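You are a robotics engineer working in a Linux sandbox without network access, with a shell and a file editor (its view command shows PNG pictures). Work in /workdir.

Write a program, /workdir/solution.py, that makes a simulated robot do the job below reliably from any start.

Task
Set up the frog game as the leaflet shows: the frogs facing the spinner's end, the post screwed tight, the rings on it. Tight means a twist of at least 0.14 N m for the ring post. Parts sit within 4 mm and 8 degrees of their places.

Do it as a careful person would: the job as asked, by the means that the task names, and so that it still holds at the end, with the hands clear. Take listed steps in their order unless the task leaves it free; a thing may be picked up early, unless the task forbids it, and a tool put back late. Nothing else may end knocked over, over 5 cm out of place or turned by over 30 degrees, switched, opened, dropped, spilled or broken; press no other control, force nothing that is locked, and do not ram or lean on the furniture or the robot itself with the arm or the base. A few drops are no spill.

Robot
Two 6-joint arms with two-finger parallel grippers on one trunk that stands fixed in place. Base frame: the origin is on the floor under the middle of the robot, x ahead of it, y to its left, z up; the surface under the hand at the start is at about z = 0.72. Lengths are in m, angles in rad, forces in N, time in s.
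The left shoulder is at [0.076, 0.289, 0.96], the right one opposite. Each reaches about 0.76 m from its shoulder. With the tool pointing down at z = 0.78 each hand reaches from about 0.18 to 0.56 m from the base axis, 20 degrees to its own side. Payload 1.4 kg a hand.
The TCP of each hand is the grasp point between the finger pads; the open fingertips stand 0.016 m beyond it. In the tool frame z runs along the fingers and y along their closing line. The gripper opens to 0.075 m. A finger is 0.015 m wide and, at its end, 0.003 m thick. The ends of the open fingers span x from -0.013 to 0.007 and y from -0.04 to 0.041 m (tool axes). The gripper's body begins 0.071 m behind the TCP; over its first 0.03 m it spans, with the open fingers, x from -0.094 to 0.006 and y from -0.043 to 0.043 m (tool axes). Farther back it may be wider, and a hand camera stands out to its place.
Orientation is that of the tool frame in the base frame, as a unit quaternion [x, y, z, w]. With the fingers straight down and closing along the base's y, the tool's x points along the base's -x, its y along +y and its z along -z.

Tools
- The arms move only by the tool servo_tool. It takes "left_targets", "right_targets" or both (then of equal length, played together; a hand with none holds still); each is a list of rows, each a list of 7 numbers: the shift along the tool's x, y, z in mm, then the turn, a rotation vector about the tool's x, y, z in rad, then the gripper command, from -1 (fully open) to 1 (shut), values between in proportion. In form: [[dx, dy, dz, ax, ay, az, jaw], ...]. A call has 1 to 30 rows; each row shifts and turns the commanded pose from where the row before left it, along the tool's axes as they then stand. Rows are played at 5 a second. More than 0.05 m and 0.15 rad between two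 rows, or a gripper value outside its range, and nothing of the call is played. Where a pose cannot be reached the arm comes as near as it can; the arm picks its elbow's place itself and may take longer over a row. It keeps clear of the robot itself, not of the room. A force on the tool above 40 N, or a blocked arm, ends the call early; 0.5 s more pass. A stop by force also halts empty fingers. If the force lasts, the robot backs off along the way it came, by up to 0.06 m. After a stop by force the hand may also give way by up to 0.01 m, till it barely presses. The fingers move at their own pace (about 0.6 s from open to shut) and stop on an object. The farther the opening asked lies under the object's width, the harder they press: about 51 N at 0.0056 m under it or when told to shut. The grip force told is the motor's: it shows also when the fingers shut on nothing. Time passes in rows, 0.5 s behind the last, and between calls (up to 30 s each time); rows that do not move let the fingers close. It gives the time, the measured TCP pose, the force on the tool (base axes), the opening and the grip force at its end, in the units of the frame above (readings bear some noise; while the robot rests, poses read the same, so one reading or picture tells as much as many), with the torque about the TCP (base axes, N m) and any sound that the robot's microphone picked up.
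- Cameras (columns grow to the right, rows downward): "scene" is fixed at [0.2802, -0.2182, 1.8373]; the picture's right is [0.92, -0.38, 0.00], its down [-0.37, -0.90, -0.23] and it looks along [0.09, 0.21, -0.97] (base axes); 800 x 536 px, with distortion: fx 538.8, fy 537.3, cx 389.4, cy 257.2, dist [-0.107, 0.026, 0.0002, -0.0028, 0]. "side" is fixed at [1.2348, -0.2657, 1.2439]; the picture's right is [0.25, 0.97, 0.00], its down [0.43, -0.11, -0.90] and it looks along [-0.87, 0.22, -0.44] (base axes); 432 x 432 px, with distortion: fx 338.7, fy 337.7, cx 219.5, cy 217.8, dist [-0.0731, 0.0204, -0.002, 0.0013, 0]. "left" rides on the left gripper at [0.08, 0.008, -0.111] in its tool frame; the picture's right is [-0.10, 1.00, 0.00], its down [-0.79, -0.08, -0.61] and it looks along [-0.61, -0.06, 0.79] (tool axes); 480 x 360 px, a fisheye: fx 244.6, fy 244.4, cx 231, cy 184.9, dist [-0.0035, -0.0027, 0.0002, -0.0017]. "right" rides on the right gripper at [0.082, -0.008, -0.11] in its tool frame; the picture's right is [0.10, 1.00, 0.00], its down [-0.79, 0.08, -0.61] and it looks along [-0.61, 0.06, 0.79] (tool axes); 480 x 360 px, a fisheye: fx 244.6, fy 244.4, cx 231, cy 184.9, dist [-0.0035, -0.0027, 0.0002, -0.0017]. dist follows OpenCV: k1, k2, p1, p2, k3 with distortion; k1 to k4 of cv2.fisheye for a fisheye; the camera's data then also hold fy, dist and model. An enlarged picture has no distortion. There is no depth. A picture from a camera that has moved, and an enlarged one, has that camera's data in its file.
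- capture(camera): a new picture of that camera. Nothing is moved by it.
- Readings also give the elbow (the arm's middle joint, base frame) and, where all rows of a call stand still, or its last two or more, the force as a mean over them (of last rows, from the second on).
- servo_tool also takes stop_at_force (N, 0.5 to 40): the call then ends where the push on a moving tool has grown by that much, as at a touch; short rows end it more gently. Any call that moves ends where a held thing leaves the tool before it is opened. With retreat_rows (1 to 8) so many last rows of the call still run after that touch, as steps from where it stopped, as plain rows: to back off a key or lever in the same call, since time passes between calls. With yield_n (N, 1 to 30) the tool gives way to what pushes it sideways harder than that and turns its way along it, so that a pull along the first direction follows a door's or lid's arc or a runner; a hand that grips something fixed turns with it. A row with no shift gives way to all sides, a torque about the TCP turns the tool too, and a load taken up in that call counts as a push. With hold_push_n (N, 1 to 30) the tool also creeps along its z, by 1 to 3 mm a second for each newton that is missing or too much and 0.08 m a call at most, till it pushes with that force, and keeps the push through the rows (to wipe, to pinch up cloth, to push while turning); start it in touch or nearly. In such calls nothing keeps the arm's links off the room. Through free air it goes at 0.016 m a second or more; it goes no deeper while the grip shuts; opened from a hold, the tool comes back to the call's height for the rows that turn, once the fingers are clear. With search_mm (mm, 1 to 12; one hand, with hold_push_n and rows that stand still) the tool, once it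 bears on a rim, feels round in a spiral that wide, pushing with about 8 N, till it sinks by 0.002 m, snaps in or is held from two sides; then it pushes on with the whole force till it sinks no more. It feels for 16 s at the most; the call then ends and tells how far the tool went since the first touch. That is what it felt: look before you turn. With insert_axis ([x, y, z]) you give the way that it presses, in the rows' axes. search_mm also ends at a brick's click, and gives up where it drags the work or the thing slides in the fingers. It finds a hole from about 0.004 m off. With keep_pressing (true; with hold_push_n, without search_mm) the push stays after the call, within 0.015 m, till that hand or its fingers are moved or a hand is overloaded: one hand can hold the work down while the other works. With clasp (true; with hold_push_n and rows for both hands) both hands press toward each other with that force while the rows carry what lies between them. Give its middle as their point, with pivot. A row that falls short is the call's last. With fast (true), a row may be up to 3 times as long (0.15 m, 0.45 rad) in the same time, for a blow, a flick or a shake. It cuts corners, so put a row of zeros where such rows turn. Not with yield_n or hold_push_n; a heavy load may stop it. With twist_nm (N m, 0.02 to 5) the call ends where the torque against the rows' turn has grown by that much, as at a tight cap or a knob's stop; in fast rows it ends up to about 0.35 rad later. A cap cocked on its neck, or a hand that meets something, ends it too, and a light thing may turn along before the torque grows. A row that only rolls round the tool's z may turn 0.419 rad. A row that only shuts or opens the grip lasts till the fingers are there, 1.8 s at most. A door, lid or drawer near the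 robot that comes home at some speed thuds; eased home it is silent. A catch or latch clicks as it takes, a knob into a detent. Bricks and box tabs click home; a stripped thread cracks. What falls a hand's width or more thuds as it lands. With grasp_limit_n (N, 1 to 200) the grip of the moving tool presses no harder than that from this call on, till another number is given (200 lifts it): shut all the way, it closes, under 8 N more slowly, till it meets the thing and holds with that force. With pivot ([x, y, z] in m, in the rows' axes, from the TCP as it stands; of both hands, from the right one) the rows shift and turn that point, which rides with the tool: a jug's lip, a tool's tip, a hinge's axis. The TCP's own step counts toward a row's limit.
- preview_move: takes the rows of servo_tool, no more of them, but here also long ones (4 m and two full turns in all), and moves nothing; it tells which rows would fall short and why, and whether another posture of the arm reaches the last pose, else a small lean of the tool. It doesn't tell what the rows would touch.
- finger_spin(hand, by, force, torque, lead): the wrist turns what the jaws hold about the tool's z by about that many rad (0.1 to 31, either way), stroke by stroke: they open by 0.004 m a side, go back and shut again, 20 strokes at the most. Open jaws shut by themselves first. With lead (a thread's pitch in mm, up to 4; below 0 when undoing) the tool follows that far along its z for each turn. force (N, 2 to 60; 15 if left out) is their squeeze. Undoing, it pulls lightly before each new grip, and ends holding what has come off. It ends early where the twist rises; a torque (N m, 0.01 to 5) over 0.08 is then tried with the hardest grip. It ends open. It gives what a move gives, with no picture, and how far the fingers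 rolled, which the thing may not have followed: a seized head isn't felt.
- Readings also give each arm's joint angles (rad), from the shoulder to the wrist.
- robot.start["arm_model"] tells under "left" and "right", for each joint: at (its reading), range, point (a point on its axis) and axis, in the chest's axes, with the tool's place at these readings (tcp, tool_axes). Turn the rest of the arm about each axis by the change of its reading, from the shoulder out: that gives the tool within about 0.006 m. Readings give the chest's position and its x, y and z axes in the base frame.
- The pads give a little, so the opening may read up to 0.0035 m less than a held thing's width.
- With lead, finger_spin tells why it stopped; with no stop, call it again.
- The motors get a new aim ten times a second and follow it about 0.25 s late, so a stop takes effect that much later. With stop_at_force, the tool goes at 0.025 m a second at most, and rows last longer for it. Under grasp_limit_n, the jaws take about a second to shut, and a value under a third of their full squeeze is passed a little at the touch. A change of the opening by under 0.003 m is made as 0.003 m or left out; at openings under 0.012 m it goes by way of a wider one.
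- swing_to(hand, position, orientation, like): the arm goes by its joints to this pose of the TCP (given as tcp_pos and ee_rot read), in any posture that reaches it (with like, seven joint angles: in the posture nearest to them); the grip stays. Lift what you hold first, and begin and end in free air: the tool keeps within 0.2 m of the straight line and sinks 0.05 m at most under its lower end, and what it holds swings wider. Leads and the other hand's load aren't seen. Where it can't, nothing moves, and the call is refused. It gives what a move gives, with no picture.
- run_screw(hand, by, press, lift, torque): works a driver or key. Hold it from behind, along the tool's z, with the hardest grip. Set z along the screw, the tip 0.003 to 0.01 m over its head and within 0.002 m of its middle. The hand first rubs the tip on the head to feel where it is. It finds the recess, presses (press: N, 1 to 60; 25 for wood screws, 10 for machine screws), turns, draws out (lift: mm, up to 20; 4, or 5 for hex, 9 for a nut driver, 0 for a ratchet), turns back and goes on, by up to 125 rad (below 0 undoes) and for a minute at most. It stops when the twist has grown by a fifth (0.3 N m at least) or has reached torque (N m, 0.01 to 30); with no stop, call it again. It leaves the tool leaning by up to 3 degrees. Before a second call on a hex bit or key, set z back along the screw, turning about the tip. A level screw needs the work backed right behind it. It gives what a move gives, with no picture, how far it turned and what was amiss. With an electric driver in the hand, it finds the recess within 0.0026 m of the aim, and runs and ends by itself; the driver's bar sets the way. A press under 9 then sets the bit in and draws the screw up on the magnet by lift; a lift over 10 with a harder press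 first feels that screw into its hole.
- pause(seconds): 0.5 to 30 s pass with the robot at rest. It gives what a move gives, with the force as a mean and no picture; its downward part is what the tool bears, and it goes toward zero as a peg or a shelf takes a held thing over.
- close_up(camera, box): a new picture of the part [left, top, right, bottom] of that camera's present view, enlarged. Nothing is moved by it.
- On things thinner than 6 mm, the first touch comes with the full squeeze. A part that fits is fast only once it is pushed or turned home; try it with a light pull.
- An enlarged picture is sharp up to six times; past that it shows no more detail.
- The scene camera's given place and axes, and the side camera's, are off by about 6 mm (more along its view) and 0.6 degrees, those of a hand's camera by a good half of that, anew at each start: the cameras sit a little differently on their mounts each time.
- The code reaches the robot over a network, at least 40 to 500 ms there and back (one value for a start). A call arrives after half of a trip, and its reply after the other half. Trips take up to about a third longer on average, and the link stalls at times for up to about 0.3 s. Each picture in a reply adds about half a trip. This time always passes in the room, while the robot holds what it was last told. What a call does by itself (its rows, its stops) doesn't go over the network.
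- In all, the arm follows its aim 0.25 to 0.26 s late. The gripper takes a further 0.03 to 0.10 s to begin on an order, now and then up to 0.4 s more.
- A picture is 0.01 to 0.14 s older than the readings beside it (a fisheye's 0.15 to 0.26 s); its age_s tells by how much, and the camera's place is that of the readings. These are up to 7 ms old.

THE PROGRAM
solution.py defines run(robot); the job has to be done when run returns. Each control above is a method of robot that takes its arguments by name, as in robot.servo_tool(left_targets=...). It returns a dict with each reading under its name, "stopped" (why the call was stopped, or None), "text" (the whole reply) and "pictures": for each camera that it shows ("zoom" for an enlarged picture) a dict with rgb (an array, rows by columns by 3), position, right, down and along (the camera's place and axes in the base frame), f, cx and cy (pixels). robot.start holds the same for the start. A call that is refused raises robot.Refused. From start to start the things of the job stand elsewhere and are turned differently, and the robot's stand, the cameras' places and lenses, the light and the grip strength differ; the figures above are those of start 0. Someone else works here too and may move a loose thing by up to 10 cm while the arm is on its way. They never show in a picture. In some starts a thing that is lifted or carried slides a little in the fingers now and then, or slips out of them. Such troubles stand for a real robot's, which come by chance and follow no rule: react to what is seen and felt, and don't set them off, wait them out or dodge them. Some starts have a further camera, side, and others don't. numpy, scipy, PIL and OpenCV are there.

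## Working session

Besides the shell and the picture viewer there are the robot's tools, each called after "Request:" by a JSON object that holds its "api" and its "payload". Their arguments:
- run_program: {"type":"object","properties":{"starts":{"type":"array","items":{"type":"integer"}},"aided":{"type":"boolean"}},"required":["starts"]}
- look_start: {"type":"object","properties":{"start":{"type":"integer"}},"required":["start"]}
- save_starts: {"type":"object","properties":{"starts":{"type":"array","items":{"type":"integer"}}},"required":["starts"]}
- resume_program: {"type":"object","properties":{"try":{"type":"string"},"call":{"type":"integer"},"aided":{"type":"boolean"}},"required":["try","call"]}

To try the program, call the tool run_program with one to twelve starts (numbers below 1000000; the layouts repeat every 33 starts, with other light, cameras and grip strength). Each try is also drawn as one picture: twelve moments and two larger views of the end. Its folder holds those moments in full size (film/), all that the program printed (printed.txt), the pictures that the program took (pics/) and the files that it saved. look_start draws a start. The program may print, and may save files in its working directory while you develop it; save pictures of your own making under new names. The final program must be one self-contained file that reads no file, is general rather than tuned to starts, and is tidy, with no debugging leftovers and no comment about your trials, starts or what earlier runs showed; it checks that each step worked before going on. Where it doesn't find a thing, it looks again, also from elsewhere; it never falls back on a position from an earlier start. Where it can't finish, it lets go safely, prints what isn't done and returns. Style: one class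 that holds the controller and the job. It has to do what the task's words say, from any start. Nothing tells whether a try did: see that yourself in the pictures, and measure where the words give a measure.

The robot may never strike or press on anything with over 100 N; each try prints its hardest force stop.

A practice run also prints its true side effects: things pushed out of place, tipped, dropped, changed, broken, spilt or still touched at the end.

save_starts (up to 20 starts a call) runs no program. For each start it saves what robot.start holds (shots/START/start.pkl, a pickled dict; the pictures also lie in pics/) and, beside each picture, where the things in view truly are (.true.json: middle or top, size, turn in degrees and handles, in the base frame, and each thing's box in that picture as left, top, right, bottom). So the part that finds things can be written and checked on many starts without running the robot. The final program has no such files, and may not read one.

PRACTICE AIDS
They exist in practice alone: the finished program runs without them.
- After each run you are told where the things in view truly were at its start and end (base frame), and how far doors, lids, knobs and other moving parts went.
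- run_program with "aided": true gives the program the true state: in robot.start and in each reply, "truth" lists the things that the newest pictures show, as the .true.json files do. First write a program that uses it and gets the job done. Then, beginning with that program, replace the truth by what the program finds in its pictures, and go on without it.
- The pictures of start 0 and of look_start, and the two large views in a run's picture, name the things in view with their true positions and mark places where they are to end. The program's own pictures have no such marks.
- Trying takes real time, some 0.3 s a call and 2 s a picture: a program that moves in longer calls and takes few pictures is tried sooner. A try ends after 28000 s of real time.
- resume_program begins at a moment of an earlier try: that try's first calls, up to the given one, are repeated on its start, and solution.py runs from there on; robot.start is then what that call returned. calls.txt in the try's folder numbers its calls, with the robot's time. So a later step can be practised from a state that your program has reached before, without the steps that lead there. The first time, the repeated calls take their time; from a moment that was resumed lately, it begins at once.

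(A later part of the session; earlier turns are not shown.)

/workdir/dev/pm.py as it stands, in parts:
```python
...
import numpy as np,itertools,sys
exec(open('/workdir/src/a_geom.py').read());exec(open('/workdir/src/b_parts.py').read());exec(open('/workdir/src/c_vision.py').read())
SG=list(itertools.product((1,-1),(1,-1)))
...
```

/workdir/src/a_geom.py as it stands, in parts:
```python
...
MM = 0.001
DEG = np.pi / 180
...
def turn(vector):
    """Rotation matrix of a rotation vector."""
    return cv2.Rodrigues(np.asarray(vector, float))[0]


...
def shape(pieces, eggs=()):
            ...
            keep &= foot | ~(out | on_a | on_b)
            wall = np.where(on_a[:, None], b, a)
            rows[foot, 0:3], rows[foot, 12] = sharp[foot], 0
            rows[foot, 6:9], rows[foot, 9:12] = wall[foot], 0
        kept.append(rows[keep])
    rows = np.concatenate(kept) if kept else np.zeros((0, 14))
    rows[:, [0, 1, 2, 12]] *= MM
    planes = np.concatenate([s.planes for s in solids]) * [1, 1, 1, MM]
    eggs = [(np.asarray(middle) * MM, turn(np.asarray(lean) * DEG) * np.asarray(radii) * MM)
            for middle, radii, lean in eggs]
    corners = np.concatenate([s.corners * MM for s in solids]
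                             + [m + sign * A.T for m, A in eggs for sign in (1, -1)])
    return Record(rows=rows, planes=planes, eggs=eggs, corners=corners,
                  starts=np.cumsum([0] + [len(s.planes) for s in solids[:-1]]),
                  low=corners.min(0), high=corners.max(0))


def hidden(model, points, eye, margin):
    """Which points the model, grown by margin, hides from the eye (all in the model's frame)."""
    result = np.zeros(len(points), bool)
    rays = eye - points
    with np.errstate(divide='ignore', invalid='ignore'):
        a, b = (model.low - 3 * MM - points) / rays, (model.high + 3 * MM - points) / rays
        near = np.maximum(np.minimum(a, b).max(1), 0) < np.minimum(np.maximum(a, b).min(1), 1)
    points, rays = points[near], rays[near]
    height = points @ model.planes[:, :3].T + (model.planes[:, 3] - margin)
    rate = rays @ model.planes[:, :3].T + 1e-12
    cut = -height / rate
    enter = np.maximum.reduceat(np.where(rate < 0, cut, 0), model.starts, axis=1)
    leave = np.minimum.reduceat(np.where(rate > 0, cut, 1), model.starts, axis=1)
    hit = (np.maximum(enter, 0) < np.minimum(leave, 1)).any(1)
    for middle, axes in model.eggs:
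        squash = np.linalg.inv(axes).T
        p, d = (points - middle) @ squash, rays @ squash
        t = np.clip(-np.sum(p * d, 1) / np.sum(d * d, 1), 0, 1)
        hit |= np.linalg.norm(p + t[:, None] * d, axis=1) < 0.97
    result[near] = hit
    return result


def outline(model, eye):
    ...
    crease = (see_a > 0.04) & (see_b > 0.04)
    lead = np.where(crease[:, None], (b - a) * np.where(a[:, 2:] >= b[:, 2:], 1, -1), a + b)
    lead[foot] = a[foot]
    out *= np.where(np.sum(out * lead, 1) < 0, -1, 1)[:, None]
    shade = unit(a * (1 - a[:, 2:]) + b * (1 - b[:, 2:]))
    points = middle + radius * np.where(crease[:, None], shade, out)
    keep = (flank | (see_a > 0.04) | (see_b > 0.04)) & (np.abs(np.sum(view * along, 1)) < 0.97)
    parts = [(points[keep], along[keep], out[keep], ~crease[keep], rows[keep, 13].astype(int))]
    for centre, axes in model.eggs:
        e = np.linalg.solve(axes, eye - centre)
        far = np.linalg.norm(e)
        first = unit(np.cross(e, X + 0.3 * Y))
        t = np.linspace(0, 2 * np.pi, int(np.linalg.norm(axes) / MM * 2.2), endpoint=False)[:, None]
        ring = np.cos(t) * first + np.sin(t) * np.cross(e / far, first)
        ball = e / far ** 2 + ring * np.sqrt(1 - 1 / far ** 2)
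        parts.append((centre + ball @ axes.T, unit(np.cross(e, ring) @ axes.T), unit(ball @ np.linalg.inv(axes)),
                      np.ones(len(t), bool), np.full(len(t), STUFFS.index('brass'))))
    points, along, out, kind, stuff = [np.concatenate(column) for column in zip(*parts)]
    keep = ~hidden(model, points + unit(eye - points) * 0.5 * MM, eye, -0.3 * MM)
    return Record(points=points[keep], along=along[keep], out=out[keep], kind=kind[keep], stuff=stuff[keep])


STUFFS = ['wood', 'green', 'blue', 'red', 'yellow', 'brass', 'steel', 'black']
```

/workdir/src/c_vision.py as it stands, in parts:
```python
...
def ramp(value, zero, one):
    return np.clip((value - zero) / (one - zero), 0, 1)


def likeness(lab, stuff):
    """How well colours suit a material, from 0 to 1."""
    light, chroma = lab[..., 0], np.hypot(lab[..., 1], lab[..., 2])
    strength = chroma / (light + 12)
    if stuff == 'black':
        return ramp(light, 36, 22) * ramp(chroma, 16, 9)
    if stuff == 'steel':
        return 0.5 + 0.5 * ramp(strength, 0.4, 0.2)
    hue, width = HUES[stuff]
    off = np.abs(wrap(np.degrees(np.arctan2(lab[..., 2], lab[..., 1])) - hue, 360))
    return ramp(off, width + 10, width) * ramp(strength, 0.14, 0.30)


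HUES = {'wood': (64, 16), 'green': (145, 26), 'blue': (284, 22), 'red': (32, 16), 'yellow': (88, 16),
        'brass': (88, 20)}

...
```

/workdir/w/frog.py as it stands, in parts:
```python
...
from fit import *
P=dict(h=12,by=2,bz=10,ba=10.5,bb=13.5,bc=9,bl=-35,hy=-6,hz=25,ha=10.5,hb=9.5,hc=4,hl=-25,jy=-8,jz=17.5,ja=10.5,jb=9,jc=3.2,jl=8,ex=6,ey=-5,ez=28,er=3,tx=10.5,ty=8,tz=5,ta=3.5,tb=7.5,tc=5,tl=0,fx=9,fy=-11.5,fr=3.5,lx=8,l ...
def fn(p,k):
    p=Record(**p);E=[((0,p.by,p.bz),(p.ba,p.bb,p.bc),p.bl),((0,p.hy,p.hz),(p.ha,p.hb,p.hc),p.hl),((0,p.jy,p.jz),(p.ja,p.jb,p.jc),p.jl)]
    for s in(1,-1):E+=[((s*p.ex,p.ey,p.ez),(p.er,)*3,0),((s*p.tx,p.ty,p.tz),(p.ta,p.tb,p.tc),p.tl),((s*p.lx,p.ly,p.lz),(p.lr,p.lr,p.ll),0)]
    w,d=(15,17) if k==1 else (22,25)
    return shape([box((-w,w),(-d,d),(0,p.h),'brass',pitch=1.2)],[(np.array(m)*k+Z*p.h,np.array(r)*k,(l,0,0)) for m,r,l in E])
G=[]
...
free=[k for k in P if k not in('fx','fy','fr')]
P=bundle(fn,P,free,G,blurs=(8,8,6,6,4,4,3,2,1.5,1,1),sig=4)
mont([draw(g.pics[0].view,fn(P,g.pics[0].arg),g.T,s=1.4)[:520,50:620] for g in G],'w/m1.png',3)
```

View /workdir/w/m1.png

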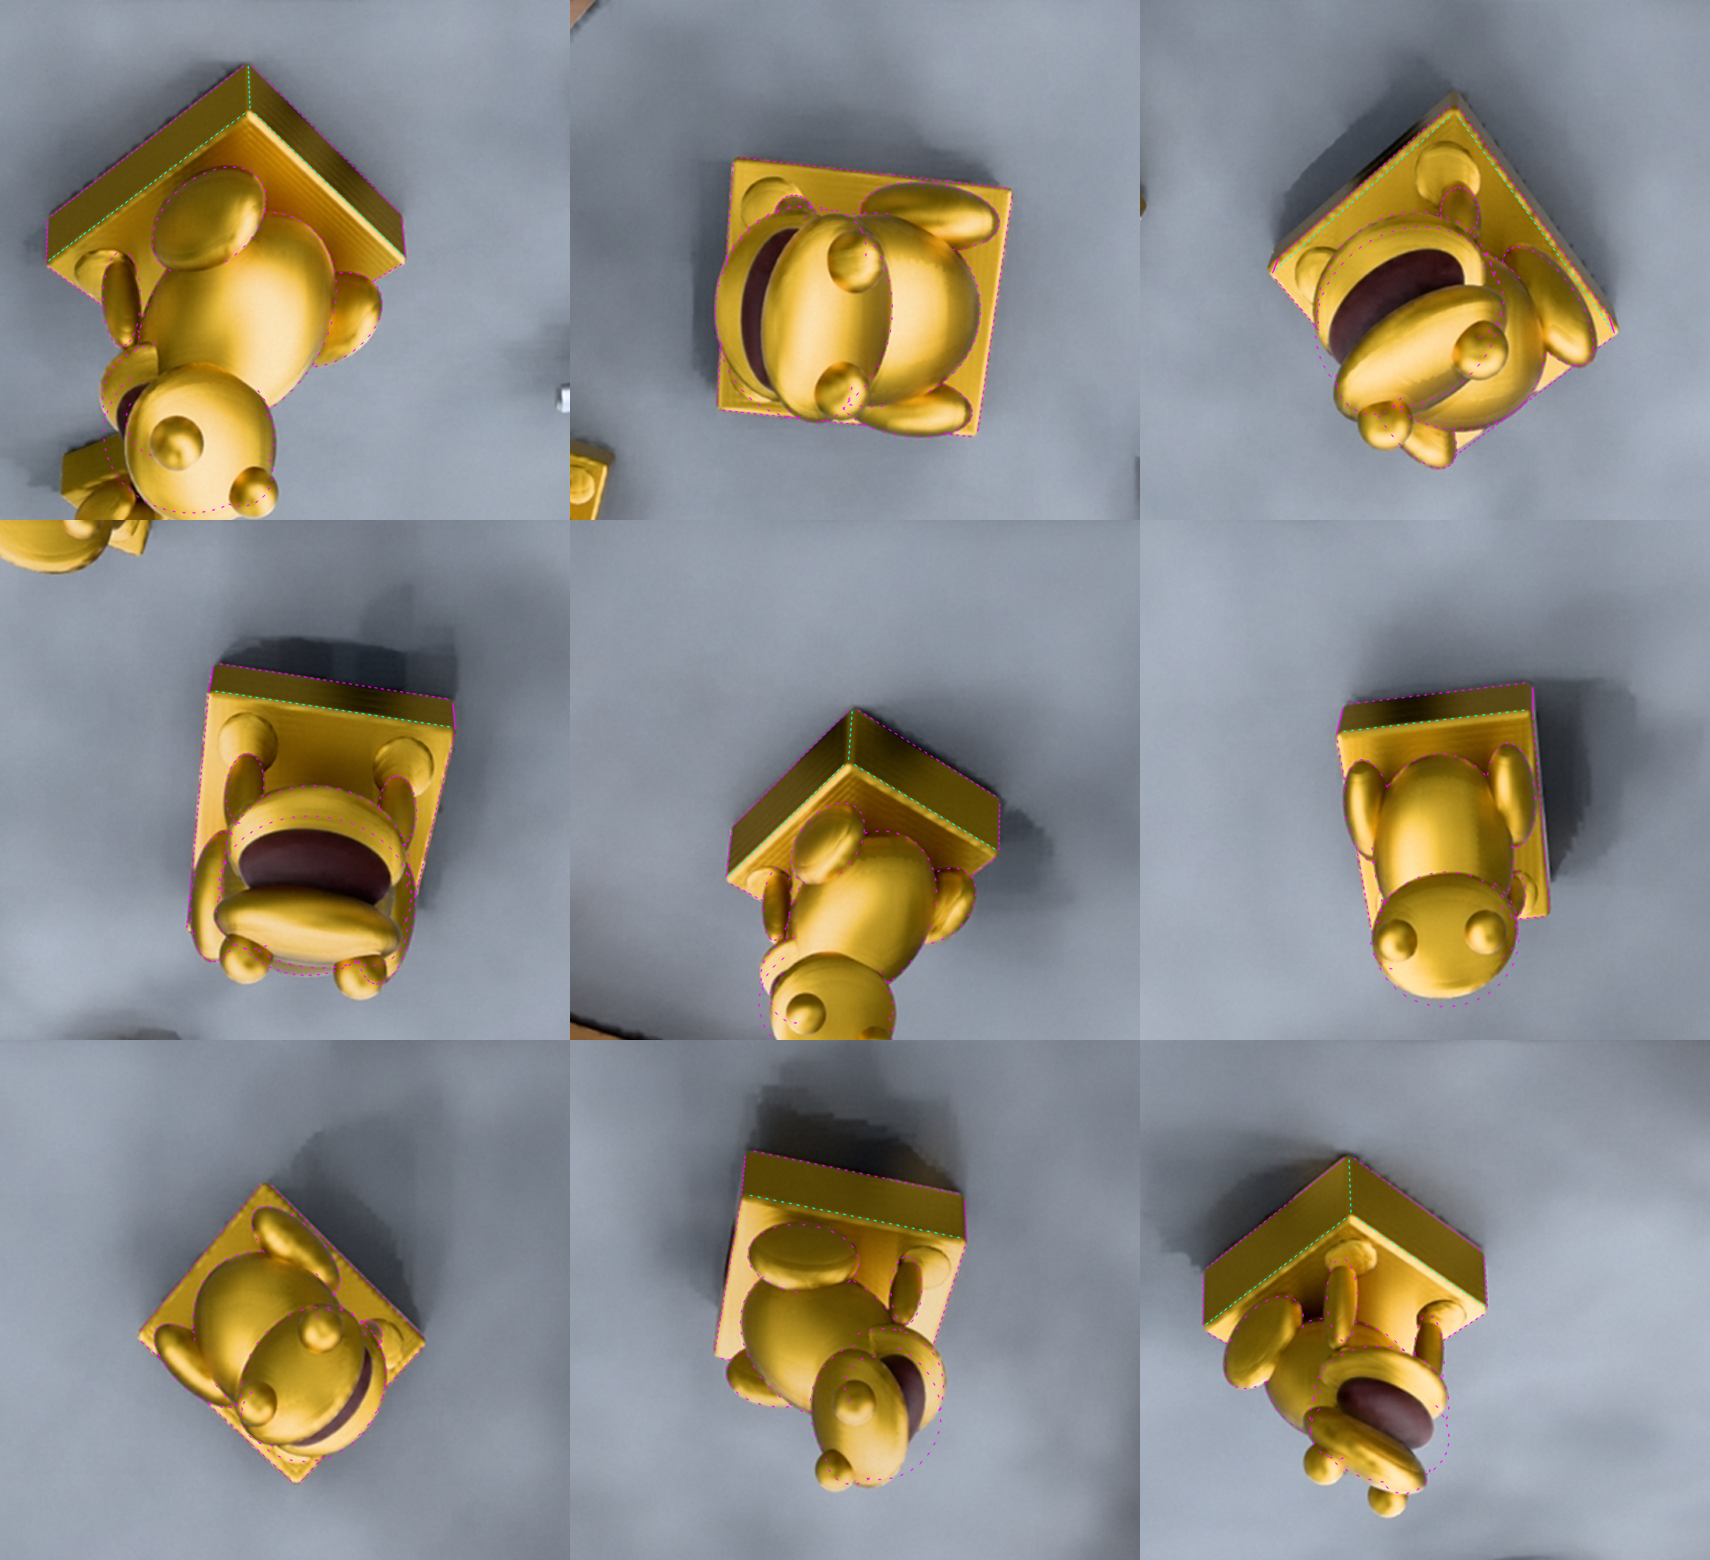

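```bash
cd /workdir; python3 - <<'E'
s=open('src/a_geom.py').read()
s=s.replace("""    eggs = [(np.asarray(middle) * MM, turn(np.asarray(lean) * DEG) * np.asarray(radii) * MM)
            for middle, radii, lean in eggs]""","""    eggs = [(np.asarray(middle) * MM, turn(X * lean * DEG) * np.asarray(radii) * MM, STUFFS.index(stuff))
            for middle, radii, lean, stuff in eggs]""")
s=s.replace("for m, A in eggs for sign","for m, A, _ in eggs for sign").replace("for middle, axes in model.eggs","for middle, axes, _ in model.eggs").replace("for centre, axes in model.eggs","for centre, axes, stuff in model.eggs").replace("np.full(len(t), STUFFS.index('brass'))","np.full(len(t), stuff)")
s=s.replace("STUFFS = ['wood', 'green', 'blue', 'red', 'yellow', 'brass', 'steel', 'black']","STUFFS = ['wood', 'pale', 'green', 'blue', 'red', 'yellow', 'brass', 'mouth', 'steel', 'black', 'paper']")
open('src/a_geom.py','w').write(s)
s=open('src/c_vision.py').read()
s=s.replace("""    if stuff == 'steel':""","""    if stuff == 'mouth':
        return ramp(light, 48, 34) * ramp(lab[..., 1] - 0.7 * lab[..., 2], -1, 3)
    if stuff == 'paper':
        return ramp(light, 30, 50) * ramp(strength, 0.3, 0.2)
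    if stuff == 'steel':""").replace("'brass': (88, 20)}","'brass': (88, 20), 'pale': (82, 22)}")
open('src/c_vision.py','w').write(s)
s=open('w/frog.py').read()
s=s.replace("by=2,bz=10,ba=10.5,bb=13.5,bc=9,bl=-35,hy=-6,hz=25,ha=10.5,hb=9.5,hc=4,hl=-25,jy=-8,jz=17.5,ja=10.5,jb=9,jc=3.2,jl=8,ex=6,ey=-5,ez=28,er=3,tx=10.5,ty=8,tz=5,ta=3.5,tb=7.5,tc=5,tl=0,fx=9,fy=-11.5,fr=3.5,lx=8,ly=-9.5,lz=7,lr=2,ll=7","by=1.4,bz=10.2,ba=10.8,bb=14,bc=9,bl=-30,hy=-4.8,hz=24.5,ha=10.9,hb=9.6,hc=4,hl=-33,jy=-7.4,jz=17.5,ja=10.7,jb=9.5,jc=3,jl=8,ex=6.3,ey=-3.8,ez=28.5,er=2.8,tx=11,ty=6.8,tz=5.6,ta=3.6,tb=8.3,tc=6,tl=15,lx=9.3,ly=-9,lz=6,lr=2.3,ll=7,my=-6.5,mz=21,ma=8.7,mb=8,mc=3.8")
s=s.replace("[(np.array(m)*k+Z*p.h,np.array(r)*k,(l,0,0)) for m,r,l in E]","[(np.array(m)*k+Z*p.h,np.array(r)*k,l,'brass') for m,r,l in E]+[(np.array((0,p.my,p.mz))*k+Z*p.h,np.array((p.ma,p.mb,p.mc))*k,-10,'mouth')]").replace("blurs=(8,8,6,6,4,4,3,2,1.5,1,1),sig=4","blurs=(5,5,4,4,3,3,2,2,1.5,1,1),sig=2")
open('w/frog.py','w').write(s)
E
export OMP_NUM_THREADS=1; time python3 w/frog.py
```

```text
0 [0.7, 0.5]
0 [0.68, 0.47]
0 [0.5, 0.37]
0 [0.72, 0.55]
0 [0.71, 0.56]
0 [0.81, 0.53]
0 [0.74, 0.52]
0 [0.7, 0.47]
0 [0.65, 0.52]
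[0.88, 0.92, 0.68, 0.87, 0.85, 0.92, 0.91, 0.9, 0.79]
h=11.73(0.05), by=1.33(0.08), bz=10.45(0.09), ba=10.77(0.03), bb=14.15(0.11), bc=9.00(0.08), bl=-31.17(0.67), hy=-4.20(0.05), hz=25.73(0.06), ha=10.77(0.02), hb=9.37(0.04), hc=3.95(0.05), hl=-47.30(0.38), jy=-8.25(0.08), jz=17.66(0.09), ja=10.36(0.03), jb=8.68(0.09), jc=5.66(0.23), jl=5.32(1.15), ex=6.51(0.02), ey=-2.16(0.06), ez=29.80(0.07), er=3.01(0.02), tx=10.95(0.02), ty=6.81(0.03), tz=5.62(0.04), ta=3.63(0.03), tb=8.35(0.03), tc=6.16(0.05), tl=18.40(0.87), lx=9.28(0.03), ly=-9.06(0.03), lz=6.20(0.07), lr=2.31(0.03), ll=7.10(0.09), my=-8.57(0.08), mz=21.44(0.10), ma=8.69(0.04), mb=5.21(0.09), mc=3.88(0.26)
real	0m41.792s
user	0m41.575s
sys	0m0.188s
```

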